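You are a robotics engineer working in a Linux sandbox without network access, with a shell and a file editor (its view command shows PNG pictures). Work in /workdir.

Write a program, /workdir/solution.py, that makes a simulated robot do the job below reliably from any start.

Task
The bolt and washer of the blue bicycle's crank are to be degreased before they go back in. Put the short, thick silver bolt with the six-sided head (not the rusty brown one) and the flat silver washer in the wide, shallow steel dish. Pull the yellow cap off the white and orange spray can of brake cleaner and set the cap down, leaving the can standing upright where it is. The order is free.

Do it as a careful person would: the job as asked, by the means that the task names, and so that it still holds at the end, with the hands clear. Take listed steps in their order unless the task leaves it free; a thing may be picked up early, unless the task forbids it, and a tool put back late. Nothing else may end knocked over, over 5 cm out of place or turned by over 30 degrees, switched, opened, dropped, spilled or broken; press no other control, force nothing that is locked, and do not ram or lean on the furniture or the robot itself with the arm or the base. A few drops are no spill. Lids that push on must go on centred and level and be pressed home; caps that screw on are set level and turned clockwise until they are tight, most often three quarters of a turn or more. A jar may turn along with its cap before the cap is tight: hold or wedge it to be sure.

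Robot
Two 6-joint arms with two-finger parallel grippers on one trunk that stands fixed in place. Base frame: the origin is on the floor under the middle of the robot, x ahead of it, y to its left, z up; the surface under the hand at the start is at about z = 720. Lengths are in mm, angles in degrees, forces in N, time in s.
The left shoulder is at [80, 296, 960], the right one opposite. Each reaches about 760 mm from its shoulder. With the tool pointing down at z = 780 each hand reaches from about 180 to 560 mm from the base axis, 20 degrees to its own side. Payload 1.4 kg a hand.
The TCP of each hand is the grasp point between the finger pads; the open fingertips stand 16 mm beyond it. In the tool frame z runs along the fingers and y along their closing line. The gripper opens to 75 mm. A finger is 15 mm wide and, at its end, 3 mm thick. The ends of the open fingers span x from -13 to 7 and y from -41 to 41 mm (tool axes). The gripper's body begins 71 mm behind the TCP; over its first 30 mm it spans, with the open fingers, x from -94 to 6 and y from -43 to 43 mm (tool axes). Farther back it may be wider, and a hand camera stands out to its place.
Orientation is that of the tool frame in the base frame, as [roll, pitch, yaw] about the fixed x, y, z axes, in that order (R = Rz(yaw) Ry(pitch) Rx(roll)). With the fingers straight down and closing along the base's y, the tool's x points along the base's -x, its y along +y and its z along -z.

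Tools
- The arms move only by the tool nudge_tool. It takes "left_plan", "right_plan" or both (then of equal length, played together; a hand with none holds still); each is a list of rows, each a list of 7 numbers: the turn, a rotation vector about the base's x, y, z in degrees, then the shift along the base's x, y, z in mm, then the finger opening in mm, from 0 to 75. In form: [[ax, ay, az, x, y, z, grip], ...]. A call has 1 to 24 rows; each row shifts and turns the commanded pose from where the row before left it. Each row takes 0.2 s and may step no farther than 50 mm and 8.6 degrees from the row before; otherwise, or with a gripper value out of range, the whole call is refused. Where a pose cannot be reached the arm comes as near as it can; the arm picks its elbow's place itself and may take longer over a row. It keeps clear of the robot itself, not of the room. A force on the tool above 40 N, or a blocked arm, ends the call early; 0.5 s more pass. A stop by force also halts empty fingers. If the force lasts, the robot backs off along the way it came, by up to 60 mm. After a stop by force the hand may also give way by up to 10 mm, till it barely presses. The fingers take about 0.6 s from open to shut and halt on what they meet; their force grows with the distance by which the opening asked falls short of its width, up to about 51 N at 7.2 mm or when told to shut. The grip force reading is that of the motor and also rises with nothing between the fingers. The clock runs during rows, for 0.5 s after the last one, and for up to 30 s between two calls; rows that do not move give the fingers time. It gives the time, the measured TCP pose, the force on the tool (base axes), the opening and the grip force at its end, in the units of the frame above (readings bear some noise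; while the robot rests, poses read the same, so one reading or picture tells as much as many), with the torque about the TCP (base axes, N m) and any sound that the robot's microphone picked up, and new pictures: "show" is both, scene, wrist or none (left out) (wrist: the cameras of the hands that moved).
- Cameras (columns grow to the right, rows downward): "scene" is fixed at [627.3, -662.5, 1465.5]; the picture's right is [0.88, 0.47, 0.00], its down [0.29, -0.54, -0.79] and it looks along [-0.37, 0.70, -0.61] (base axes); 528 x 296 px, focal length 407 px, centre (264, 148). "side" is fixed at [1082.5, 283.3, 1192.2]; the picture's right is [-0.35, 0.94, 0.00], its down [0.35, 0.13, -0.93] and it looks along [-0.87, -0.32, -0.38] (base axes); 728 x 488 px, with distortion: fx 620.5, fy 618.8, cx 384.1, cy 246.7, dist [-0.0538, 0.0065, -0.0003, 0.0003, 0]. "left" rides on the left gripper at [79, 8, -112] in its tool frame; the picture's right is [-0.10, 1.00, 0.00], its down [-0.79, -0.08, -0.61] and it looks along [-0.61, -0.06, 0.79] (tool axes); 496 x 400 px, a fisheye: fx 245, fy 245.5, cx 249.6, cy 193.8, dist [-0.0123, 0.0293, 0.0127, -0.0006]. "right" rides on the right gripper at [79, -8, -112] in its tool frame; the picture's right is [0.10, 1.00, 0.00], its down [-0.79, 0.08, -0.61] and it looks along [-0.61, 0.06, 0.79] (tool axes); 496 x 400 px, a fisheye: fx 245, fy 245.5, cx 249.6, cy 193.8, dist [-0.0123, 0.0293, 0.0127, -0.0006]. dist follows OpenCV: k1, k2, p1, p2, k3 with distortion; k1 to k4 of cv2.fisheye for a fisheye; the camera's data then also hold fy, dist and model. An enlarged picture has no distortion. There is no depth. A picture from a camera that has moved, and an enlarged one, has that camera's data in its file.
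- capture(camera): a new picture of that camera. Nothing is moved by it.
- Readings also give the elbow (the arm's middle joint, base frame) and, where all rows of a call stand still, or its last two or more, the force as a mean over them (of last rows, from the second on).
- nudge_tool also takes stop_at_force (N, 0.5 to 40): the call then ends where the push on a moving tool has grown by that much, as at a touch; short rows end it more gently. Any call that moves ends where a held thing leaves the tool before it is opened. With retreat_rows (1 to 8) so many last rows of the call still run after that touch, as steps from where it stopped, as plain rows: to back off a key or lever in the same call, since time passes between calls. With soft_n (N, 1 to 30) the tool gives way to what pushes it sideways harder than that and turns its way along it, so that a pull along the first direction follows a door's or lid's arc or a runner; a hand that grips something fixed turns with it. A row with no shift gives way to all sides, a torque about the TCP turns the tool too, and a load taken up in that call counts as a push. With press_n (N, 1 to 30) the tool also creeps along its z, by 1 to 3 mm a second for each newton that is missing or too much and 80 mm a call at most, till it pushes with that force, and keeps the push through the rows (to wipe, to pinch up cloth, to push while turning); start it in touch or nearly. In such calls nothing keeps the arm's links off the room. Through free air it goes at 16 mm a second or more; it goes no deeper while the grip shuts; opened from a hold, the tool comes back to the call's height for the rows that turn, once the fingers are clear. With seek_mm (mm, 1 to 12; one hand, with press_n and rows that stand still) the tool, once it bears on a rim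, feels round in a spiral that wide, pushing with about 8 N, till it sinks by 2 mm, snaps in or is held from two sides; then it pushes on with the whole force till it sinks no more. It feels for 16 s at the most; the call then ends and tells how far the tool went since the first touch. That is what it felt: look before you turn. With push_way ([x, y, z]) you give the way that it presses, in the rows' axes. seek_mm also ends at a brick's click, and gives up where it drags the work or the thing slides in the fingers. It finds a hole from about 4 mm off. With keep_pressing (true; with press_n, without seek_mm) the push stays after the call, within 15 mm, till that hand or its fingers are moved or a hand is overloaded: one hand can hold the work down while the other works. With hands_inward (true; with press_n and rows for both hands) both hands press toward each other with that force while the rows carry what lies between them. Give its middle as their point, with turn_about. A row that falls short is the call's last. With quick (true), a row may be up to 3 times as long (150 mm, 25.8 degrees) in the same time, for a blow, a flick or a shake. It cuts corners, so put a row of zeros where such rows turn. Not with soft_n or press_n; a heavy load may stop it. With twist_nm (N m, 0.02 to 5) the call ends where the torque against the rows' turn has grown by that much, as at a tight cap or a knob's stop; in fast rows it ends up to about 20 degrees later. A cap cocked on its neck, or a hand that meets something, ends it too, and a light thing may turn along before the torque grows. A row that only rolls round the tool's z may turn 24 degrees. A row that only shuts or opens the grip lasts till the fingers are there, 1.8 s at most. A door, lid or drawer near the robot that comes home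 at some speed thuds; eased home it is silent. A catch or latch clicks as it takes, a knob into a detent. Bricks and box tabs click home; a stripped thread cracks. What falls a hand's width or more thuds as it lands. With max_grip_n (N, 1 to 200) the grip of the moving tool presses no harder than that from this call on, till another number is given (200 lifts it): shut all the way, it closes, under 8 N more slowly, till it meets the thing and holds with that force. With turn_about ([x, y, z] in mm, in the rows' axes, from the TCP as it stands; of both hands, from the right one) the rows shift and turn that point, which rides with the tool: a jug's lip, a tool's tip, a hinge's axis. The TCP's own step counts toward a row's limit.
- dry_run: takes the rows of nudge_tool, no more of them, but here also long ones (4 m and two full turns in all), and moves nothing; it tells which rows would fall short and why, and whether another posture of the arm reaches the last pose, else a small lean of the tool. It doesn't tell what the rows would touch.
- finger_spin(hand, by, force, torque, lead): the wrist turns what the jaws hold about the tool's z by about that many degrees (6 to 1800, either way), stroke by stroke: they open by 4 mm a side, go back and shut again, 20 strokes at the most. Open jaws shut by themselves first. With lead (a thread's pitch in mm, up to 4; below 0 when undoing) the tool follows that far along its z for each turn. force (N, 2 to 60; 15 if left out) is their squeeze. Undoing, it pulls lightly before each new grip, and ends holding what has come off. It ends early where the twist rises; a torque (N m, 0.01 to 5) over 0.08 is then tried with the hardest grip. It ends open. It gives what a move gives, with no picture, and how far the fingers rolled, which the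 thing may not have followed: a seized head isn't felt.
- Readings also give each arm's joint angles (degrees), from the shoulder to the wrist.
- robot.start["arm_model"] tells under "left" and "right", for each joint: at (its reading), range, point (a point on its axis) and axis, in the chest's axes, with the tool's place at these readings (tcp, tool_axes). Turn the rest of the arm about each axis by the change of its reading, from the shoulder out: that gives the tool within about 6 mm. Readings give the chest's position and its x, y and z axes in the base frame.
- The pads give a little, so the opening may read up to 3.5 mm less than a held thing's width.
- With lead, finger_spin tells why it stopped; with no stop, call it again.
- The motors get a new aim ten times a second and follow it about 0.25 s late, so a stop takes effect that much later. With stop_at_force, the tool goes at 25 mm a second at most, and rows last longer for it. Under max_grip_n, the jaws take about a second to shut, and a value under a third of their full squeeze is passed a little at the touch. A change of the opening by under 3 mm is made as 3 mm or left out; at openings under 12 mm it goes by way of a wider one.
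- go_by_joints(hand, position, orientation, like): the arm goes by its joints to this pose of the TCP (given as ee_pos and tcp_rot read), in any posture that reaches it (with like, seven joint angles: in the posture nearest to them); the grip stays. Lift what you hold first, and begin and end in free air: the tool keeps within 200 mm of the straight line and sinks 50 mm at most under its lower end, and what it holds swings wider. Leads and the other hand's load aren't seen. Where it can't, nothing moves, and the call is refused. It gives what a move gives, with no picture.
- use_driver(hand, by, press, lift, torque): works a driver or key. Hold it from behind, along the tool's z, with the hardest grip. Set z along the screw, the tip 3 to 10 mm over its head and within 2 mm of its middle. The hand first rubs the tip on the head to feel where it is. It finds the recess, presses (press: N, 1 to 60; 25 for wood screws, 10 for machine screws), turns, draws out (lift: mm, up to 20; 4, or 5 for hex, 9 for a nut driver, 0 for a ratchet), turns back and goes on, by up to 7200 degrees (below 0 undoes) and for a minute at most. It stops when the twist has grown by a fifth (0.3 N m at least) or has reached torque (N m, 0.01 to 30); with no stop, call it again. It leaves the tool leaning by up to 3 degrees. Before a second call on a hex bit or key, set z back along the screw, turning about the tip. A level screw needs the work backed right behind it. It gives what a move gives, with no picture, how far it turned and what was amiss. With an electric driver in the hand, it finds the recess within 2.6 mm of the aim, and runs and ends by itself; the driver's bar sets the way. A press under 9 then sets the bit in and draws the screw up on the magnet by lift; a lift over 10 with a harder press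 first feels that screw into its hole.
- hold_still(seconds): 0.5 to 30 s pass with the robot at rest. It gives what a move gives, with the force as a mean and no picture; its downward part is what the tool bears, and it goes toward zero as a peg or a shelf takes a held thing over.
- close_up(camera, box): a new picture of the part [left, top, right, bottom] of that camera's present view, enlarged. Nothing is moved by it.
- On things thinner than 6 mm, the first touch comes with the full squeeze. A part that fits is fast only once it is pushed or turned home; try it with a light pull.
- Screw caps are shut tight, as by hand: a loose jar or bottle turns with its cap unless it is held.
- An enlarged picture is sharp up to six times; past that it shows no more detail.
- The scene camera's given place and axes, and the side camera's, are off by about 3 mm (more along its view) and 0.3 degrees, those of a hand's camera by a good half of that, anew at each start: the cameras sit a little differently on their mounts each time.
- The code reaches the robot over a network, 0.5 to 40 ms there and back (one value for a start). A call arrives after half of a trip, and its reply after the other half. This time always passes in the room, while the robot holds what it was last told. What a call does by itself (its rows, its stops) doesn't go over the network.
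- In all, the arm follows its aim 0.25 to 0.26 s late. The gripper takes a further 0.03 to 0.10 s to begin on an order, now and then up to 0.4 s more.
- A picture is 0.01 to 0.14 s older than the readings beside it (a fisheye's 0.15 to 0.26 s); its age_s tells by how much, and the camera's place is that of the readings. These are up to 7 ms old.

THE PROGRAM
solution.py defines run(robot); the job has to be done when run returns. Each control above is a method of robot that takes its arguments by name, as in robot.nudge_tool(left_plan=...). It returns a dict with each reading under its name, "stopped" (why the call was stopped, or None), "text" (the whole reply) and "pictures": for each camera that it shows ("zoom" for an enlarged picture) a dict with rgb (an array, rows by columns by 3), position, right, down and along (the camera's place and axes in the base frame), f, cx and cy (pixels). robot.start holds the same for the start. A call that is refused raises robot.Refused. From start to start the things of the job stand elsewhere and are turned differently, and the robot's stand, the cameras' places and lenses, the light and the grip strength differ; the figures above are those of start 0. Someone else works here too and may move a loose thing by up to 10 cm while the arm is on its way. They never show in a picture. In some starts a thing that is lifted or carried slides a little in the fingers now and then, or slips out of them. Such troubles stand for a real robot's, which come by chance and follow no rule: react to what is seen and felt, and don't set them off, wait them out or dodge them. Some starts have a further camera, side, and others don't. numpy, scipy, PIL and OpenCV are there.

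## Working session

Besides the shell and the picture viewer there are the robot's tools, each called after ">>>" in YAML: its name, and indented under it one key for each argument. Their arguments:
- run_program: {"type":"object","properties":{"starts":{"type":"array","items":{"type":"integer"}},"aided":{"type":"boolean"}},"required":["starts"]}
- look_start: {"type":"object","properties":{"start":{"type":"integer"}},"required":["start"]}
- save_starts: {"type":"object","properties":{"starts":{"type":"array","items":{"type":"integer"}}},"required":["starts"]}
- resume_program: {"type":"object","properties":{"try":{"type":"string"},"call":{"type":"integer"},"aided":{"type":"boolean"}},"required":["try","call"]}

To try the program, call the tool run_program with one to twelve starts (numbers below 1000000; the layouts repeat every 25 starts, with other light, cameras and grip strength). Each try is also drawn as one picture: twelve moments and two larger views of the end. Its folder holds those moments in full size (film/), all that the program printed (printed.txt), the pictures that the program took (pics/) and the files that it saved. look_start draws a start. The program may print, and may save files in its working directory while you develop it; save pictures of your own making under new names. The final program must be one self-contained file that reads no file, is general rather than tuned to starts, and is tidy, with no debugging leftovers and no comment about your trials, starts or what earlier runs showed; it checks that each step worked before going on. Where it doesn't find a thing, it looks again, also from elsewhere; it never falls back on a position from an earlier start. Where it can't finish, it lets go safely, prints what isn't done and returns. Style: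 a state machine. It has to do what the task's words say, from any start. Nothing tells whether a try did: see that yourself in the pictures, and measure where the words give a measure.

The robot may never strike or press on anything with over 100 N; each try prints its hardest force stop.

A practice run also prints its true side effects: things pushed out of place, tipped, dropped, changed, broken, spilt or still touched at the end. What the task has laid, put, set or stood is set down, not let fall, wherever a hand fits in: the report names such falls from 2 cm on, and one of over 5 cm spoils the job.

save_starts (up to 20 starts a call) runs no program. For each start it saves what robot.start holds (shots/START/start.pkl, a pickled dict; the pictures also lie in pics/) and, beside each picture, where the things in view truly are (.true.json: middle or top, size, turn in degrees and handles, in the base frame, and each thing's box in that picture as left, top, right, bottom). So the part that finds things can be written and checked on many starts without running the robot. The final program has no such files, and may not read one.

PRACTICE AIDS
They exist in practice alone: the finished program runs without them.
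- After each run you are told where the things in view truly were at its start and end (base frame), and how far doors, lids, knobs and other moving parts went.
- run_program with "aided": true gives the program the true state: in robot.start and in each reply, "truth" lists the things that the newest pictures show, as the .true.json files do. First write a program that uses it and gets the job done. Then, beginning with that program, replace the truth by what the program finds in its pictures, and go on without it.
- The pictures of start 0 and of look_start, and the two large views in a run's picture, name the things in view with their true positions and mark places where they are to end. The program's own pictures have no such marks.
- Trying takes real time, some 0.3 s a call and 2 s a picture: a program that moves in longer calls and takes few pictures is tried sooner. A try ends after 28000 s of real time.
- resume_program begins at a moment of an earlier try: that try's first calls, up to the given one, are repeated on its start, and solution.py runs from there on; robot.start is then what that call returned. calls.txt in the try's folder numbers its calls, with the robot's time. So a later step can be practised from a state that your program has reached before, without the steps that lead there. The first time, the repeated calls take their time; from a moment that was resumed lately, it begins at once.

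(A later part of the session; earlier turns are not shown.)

View /tmp/v.png

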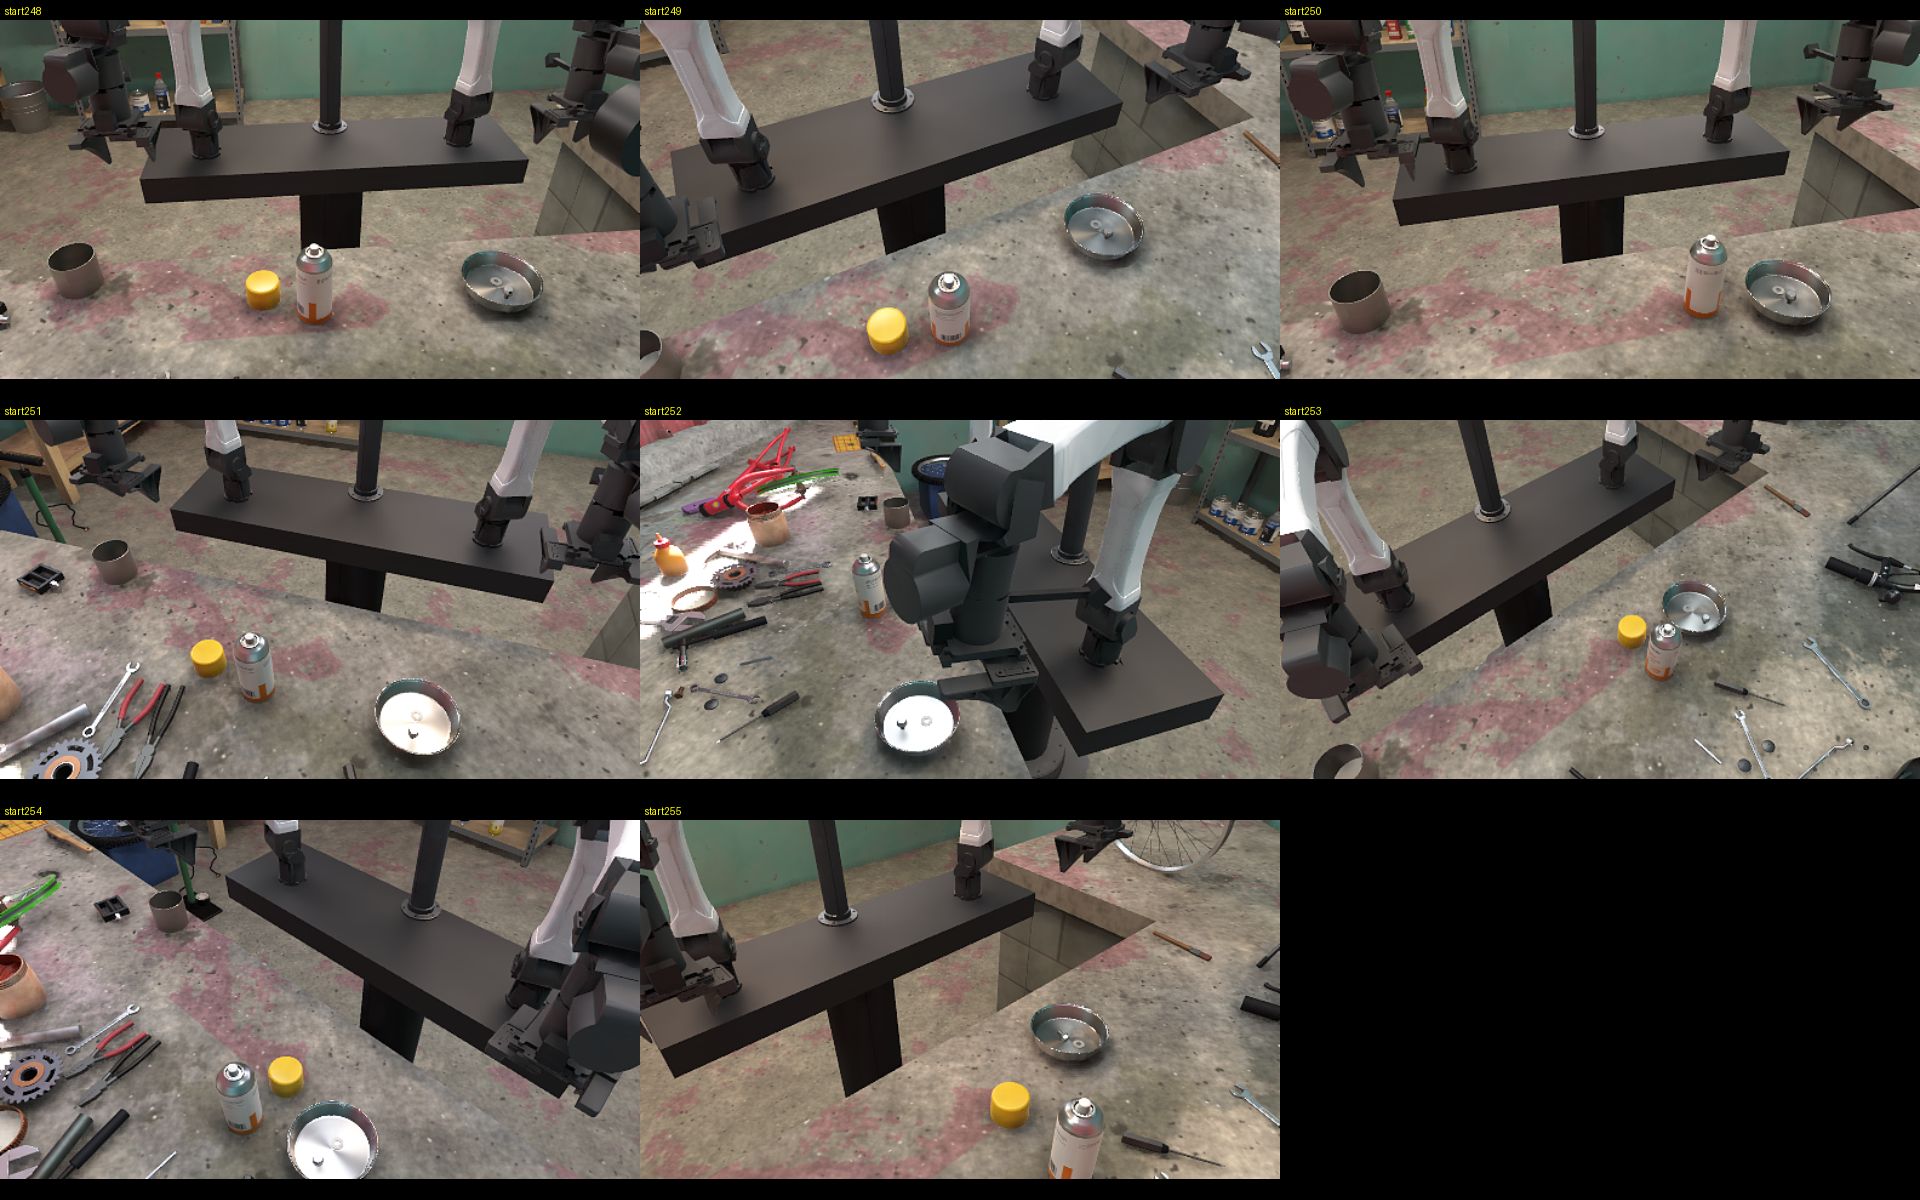

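View /workdir/runs/066_start254/film.png

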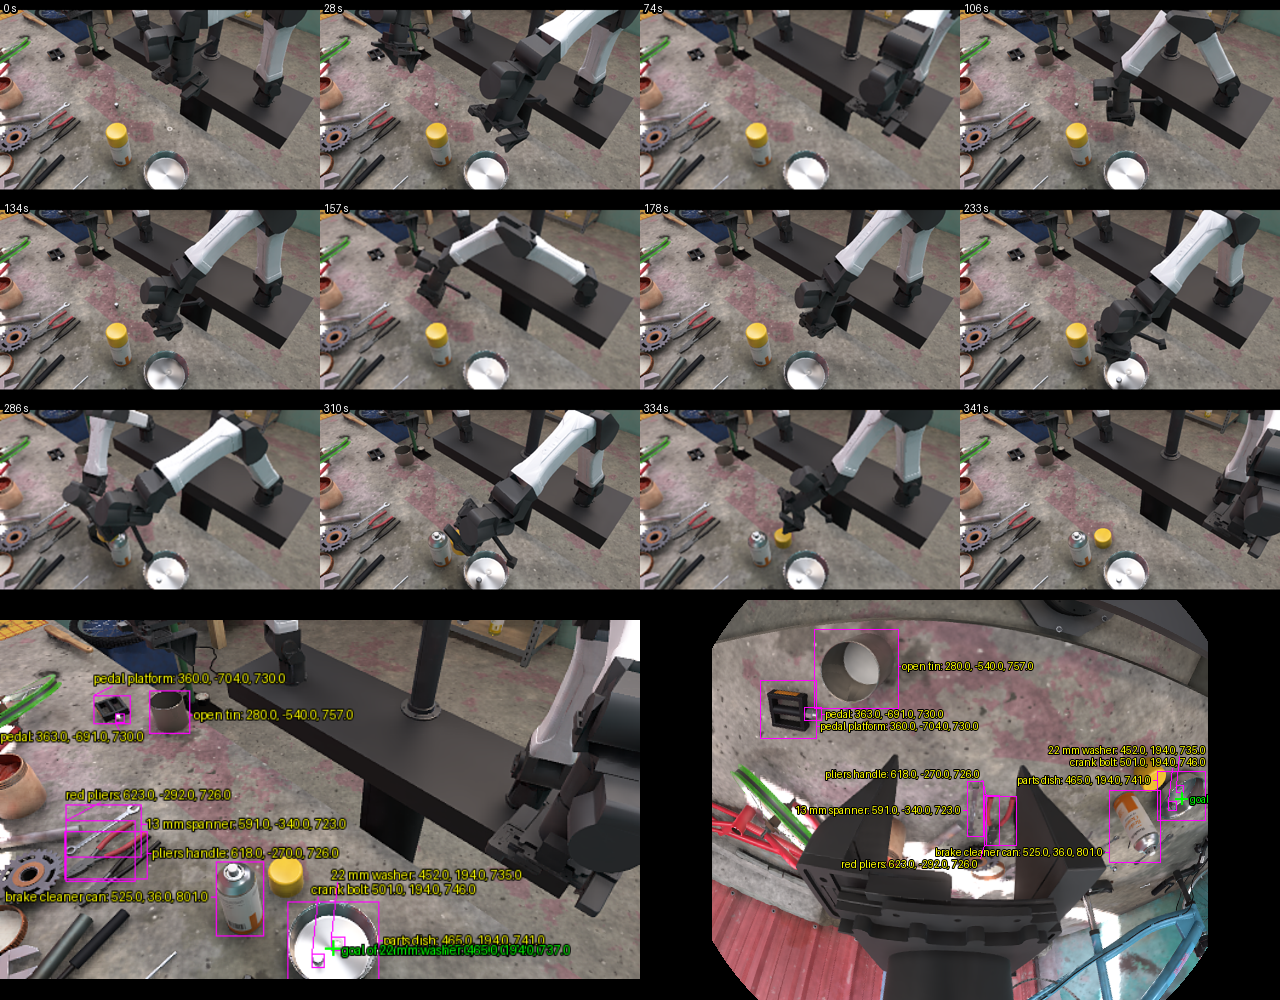

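View /workdir/runs/066_start255/film.png

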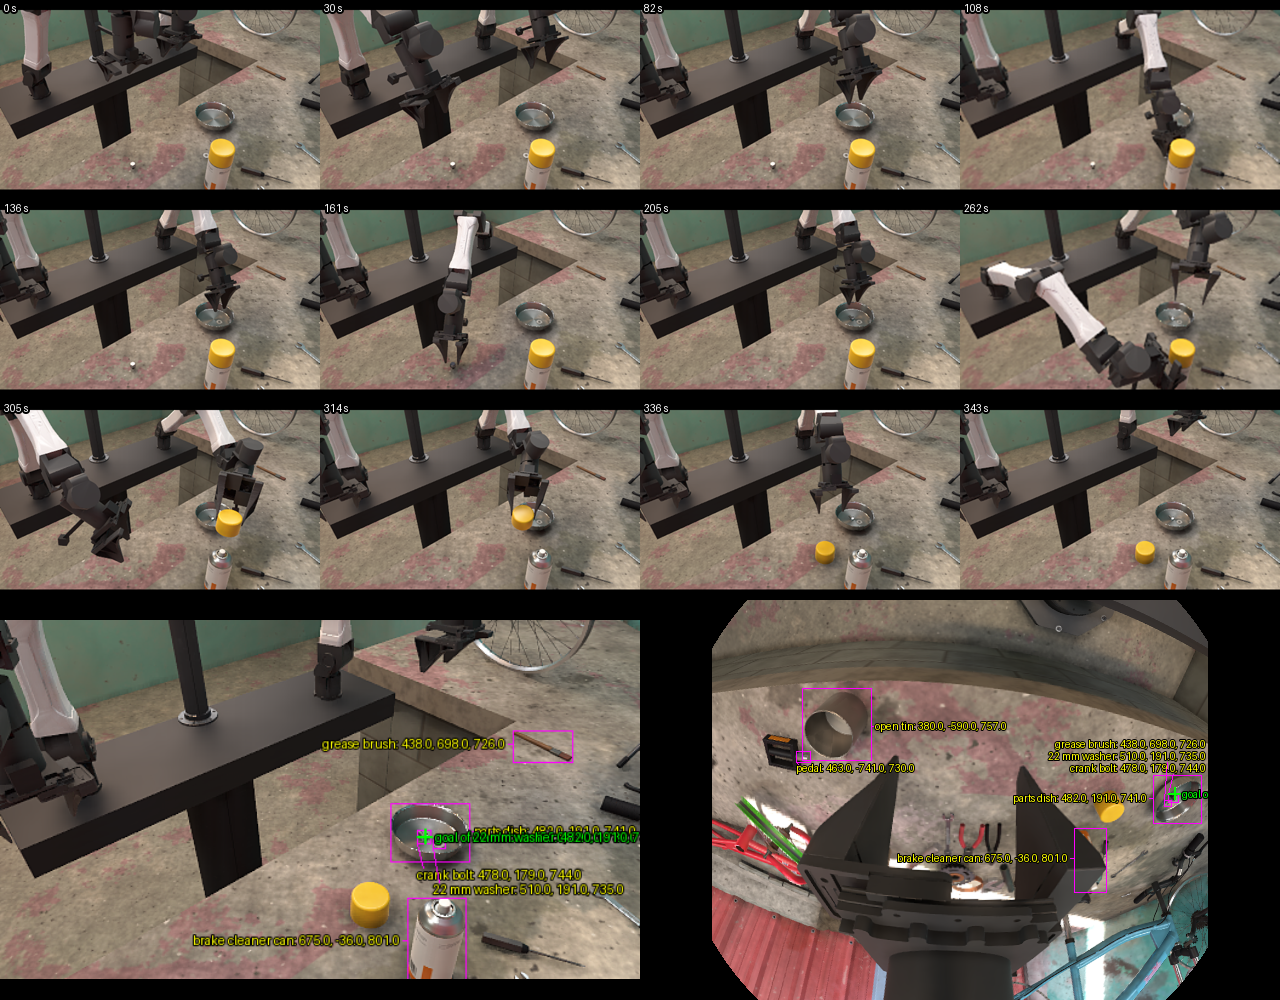

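View /workdir/runs/065_start247/film.png

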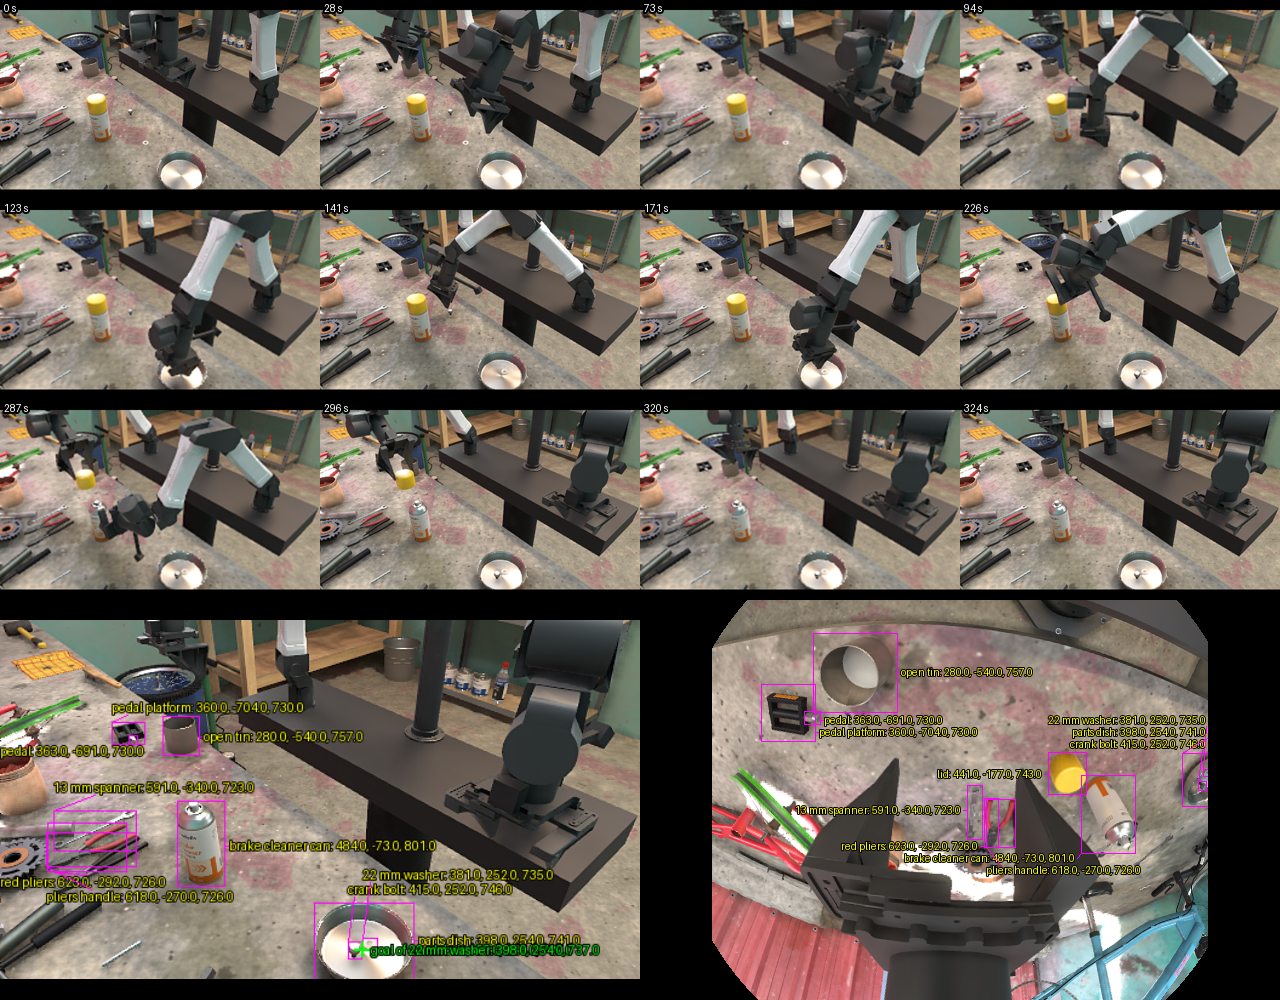

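```bash
cd /workdir && python3 - <<'E'
import glob,os,json,re
from PIL import Image, ImageDraw
def sheet(run, out, cam='scene', maxn=24, w=400):
    fs=sorted(glob.glob(f'{run}/pics/*_{cam}.png'))
    print(run,len(fs),[os.path.basename(f) for f in fs])
    fs=fs[:maxn]
    ims=[Image.open(f).convert('RGB') for f in fs]
    h=int(w*ims[0].height/ims[0].width)
    cols=4
    S=Image.new('RGB',(cols*w,((len(ims)+cols-1)//cols)*h))
    for i,(f,im) in enumerate(zip(fs,ims)):
        im=im.resize((w,h)); ImageDraw.Draw(im).text((3,3),os.path.basename(f),fill=(255,255,0))
        S.paste(im,((i%cols)*w,(i//cols)*h))
    S.save(out)
sheet('runs/065_start241','/tmp/a.png')
fs=sorted(glob.glob('runs/066_start255/pics/*_left.png'))
print([os.path.basename(f) for f in fs])
E
head -3 runs/066_start248/calls.txt | cut -c1-200; grep -c . runs/066_start248/calls.txt; grep -i -E "thud|sound|slip|left the|stopped" runs/065_*/calls.txt runs/066_*/calls.txt | cut -c1-200 | head -20
```

```text
runs/065_start241 38 ['000_scene.png', '035_scene.png', '043_scene.png', '050_scene.png', '063_scene.png', '074_scene.png', '083_scene.png', '089_scene.png', '096_scene.png', '099_scene.png', '103_scene.png', '105_scene.png', '115_scene.png', '135_scene.png', '138_scene.png', '141_scene.png', '160_scene.png', '165_scene.png', '168_scene.png', '172_scene.png', '175_scene.png', '179_scene.png', '189_scene.png', '203_scene.png', '206_scene.png', '209_scene.png', '212_scene.png', '231_scene.png', '237_scene.png', '241_scene.png', '244_scene.png', '298_scene.png', '301_scene.png', '304_scene.png', '307_scene.png', '310_scene.png', '329_scene.png', '330_scene.png']
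['000_left.png', '018_left.png', '021_left.png', '028_left.png', '035_left.png', '042_left.png', '056_left.png', '076_left.png', '098_left.png', '101_left.png', '105_left.png', '118_left.png', '130_left.png', '137_left.png', '140_left.png', '143_left.png', '162_left.png', '167_left.png', '170_left.png', '174_left.png', '177_left.png', '181_left.png', '189_left.png', '204_left.png', '207_left.png', '210_left.png', '213_left.png', '216_left.png', '235_left.png', '241_left.png', '245_left.png', '274_left.png', '282_left.png', '309_left.png', '312_left.png', '314_left.png', '317_left.png', '335_left.png', '337_left.png', '340_left.png']
1 0.0 s close_up
2 0.0 s close_up
3 0.0 s close_up
386
```

View /tmp/a.png

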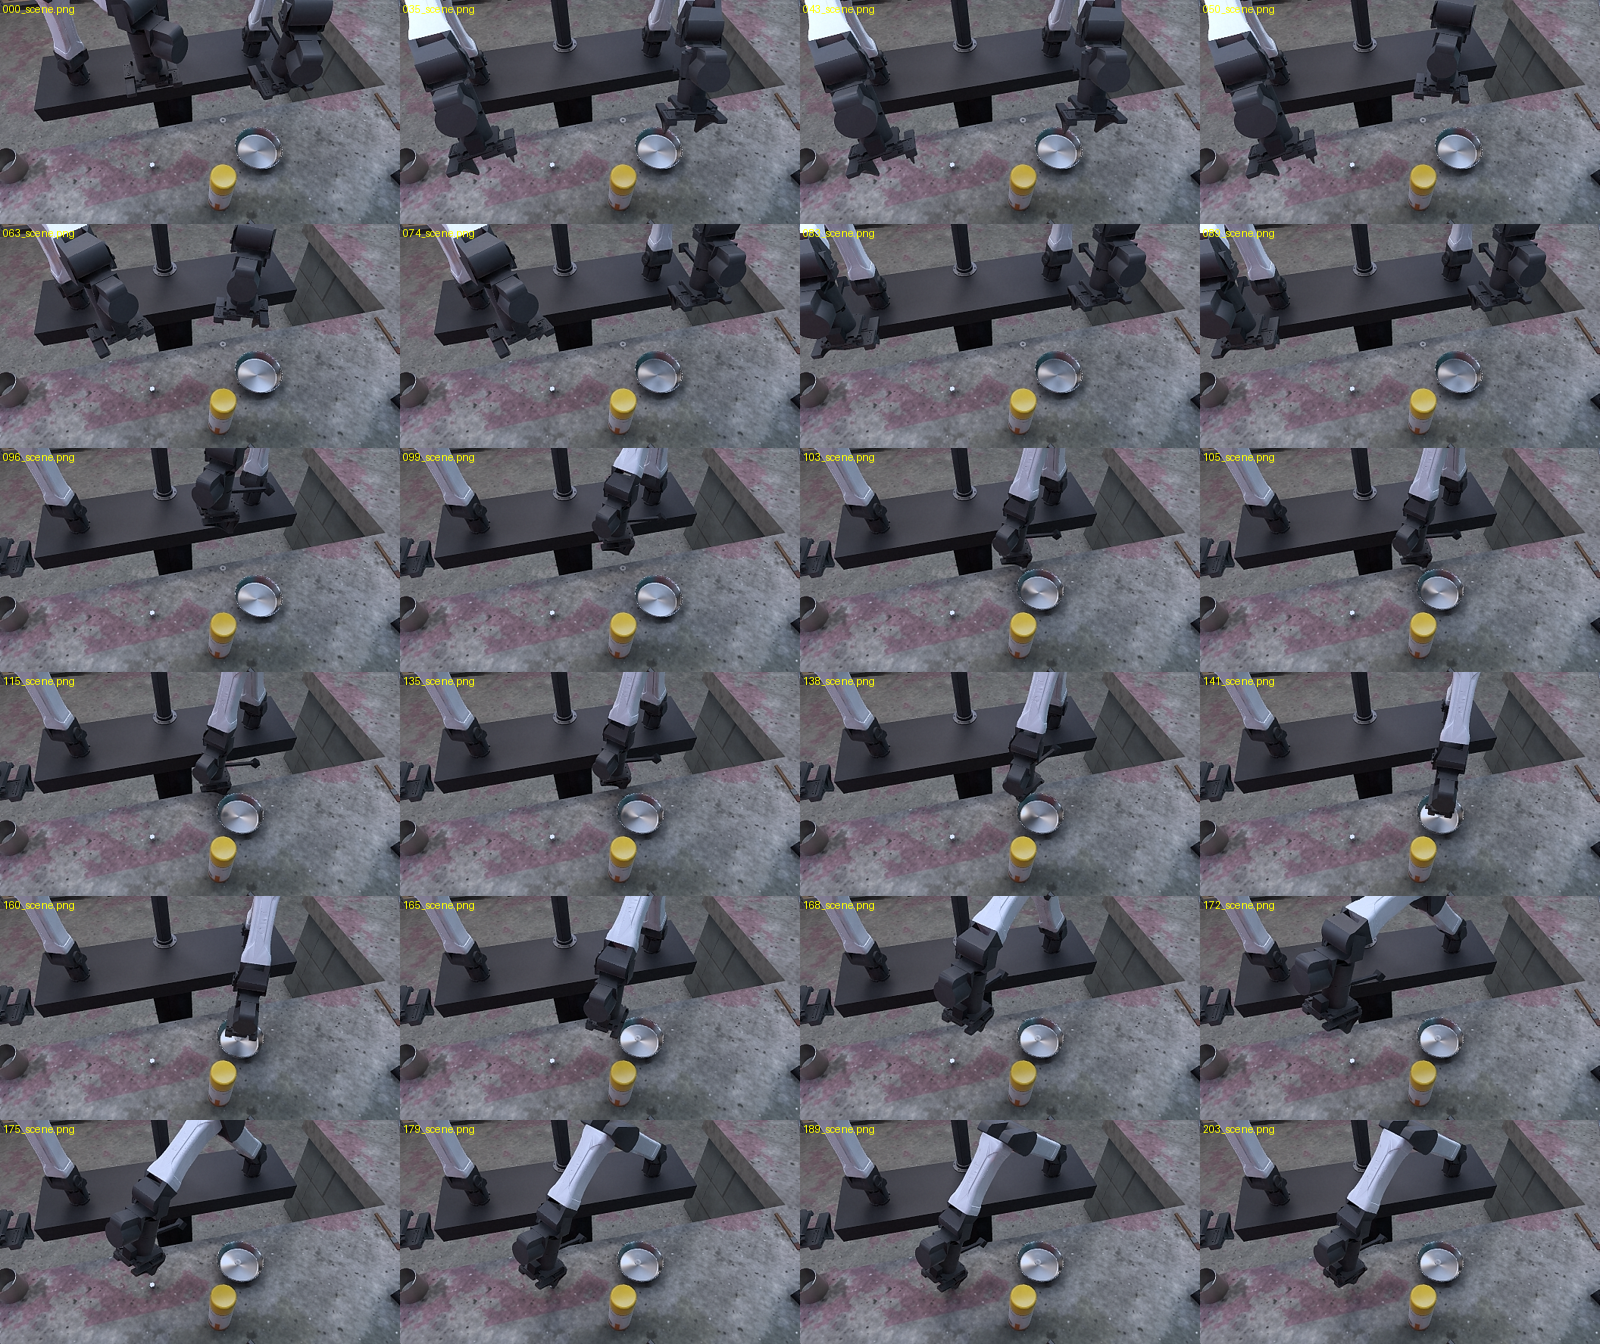

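View /workdir/runs/066_start248/film.png

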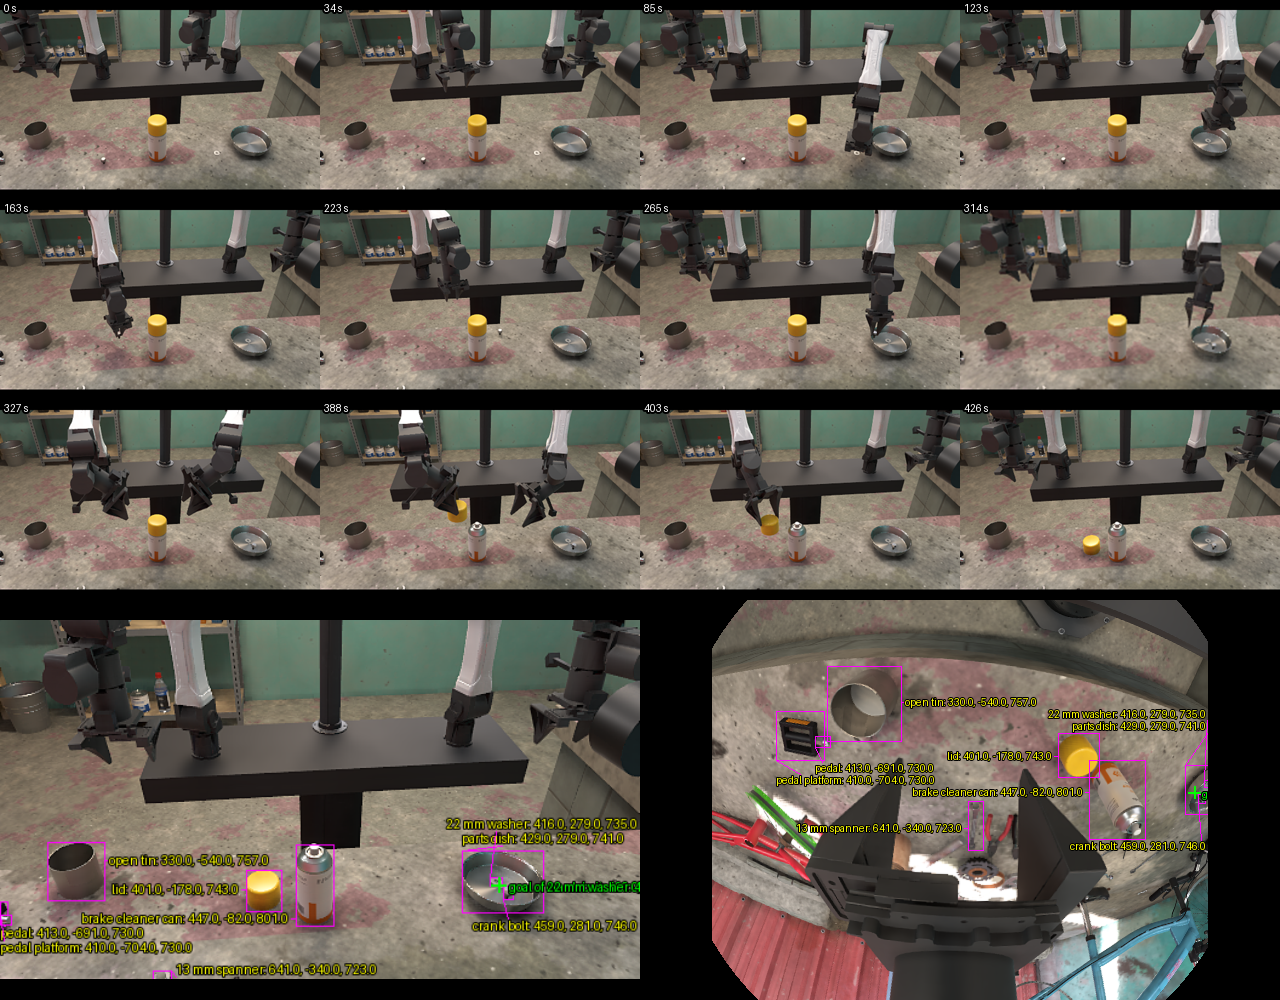

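```bash
cd /workdir && python3 - <<'E'
from PIL import Image, ImageDraw
names=['207','210','213','216','235','241']
S=Image.new('RGB',(3*620,2*500))
for i,n in enumerate(names):
    im=Image.open(f'runs/066_start255/pics/{n}_left.png').convert('RGB').crop((124,60,372,260)).resize((620,500),Image.BICUBIC)
    ImageDraw.Draw(im).text((3,3),n,fill=(255,255,0))
    S.paste(im,((i%3)*620,(i//3)*500))
S.save('/tmp/a.png')
E
md5sum solution.py; python3 -m py_compile solution.py && grep -n -E "open\(|pickle|truth|DBG|trace|imwrite|\.save\(" solution.py; grep -n "^import\|^from" solution.py
```

```text
bf25a681470a81b996ce681f20554def  solution.py
10:import contextlib
11:import copy
12:import itertools
13:import re
14:from dataclasses import dataclass, replace
16:import cv2
17:import numpy as np
18:from scipy import ndimage
19:from scipy.optimize import least_squares
20:from scipy.sparse.csgraph import dijkstra
21:from scipy.spatial.distance import cdist
22:from scipy.spatial.transform import Rotation
```

View /tmp/a.png

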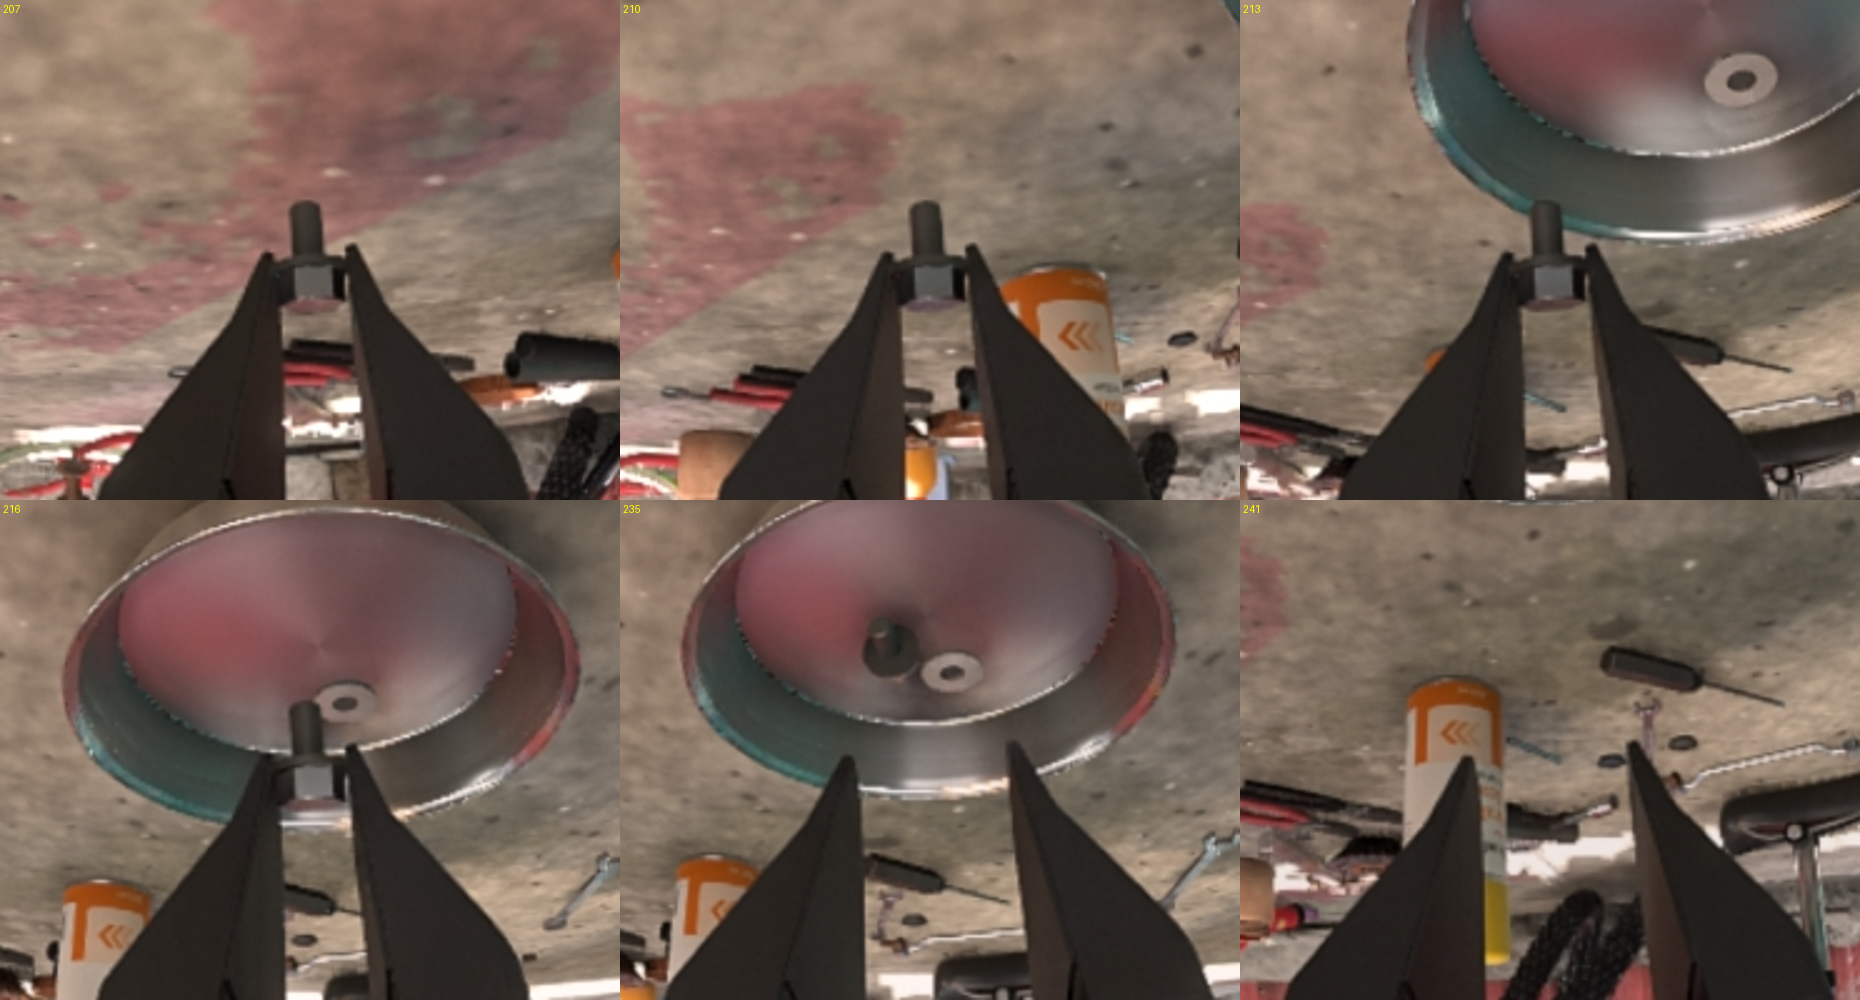

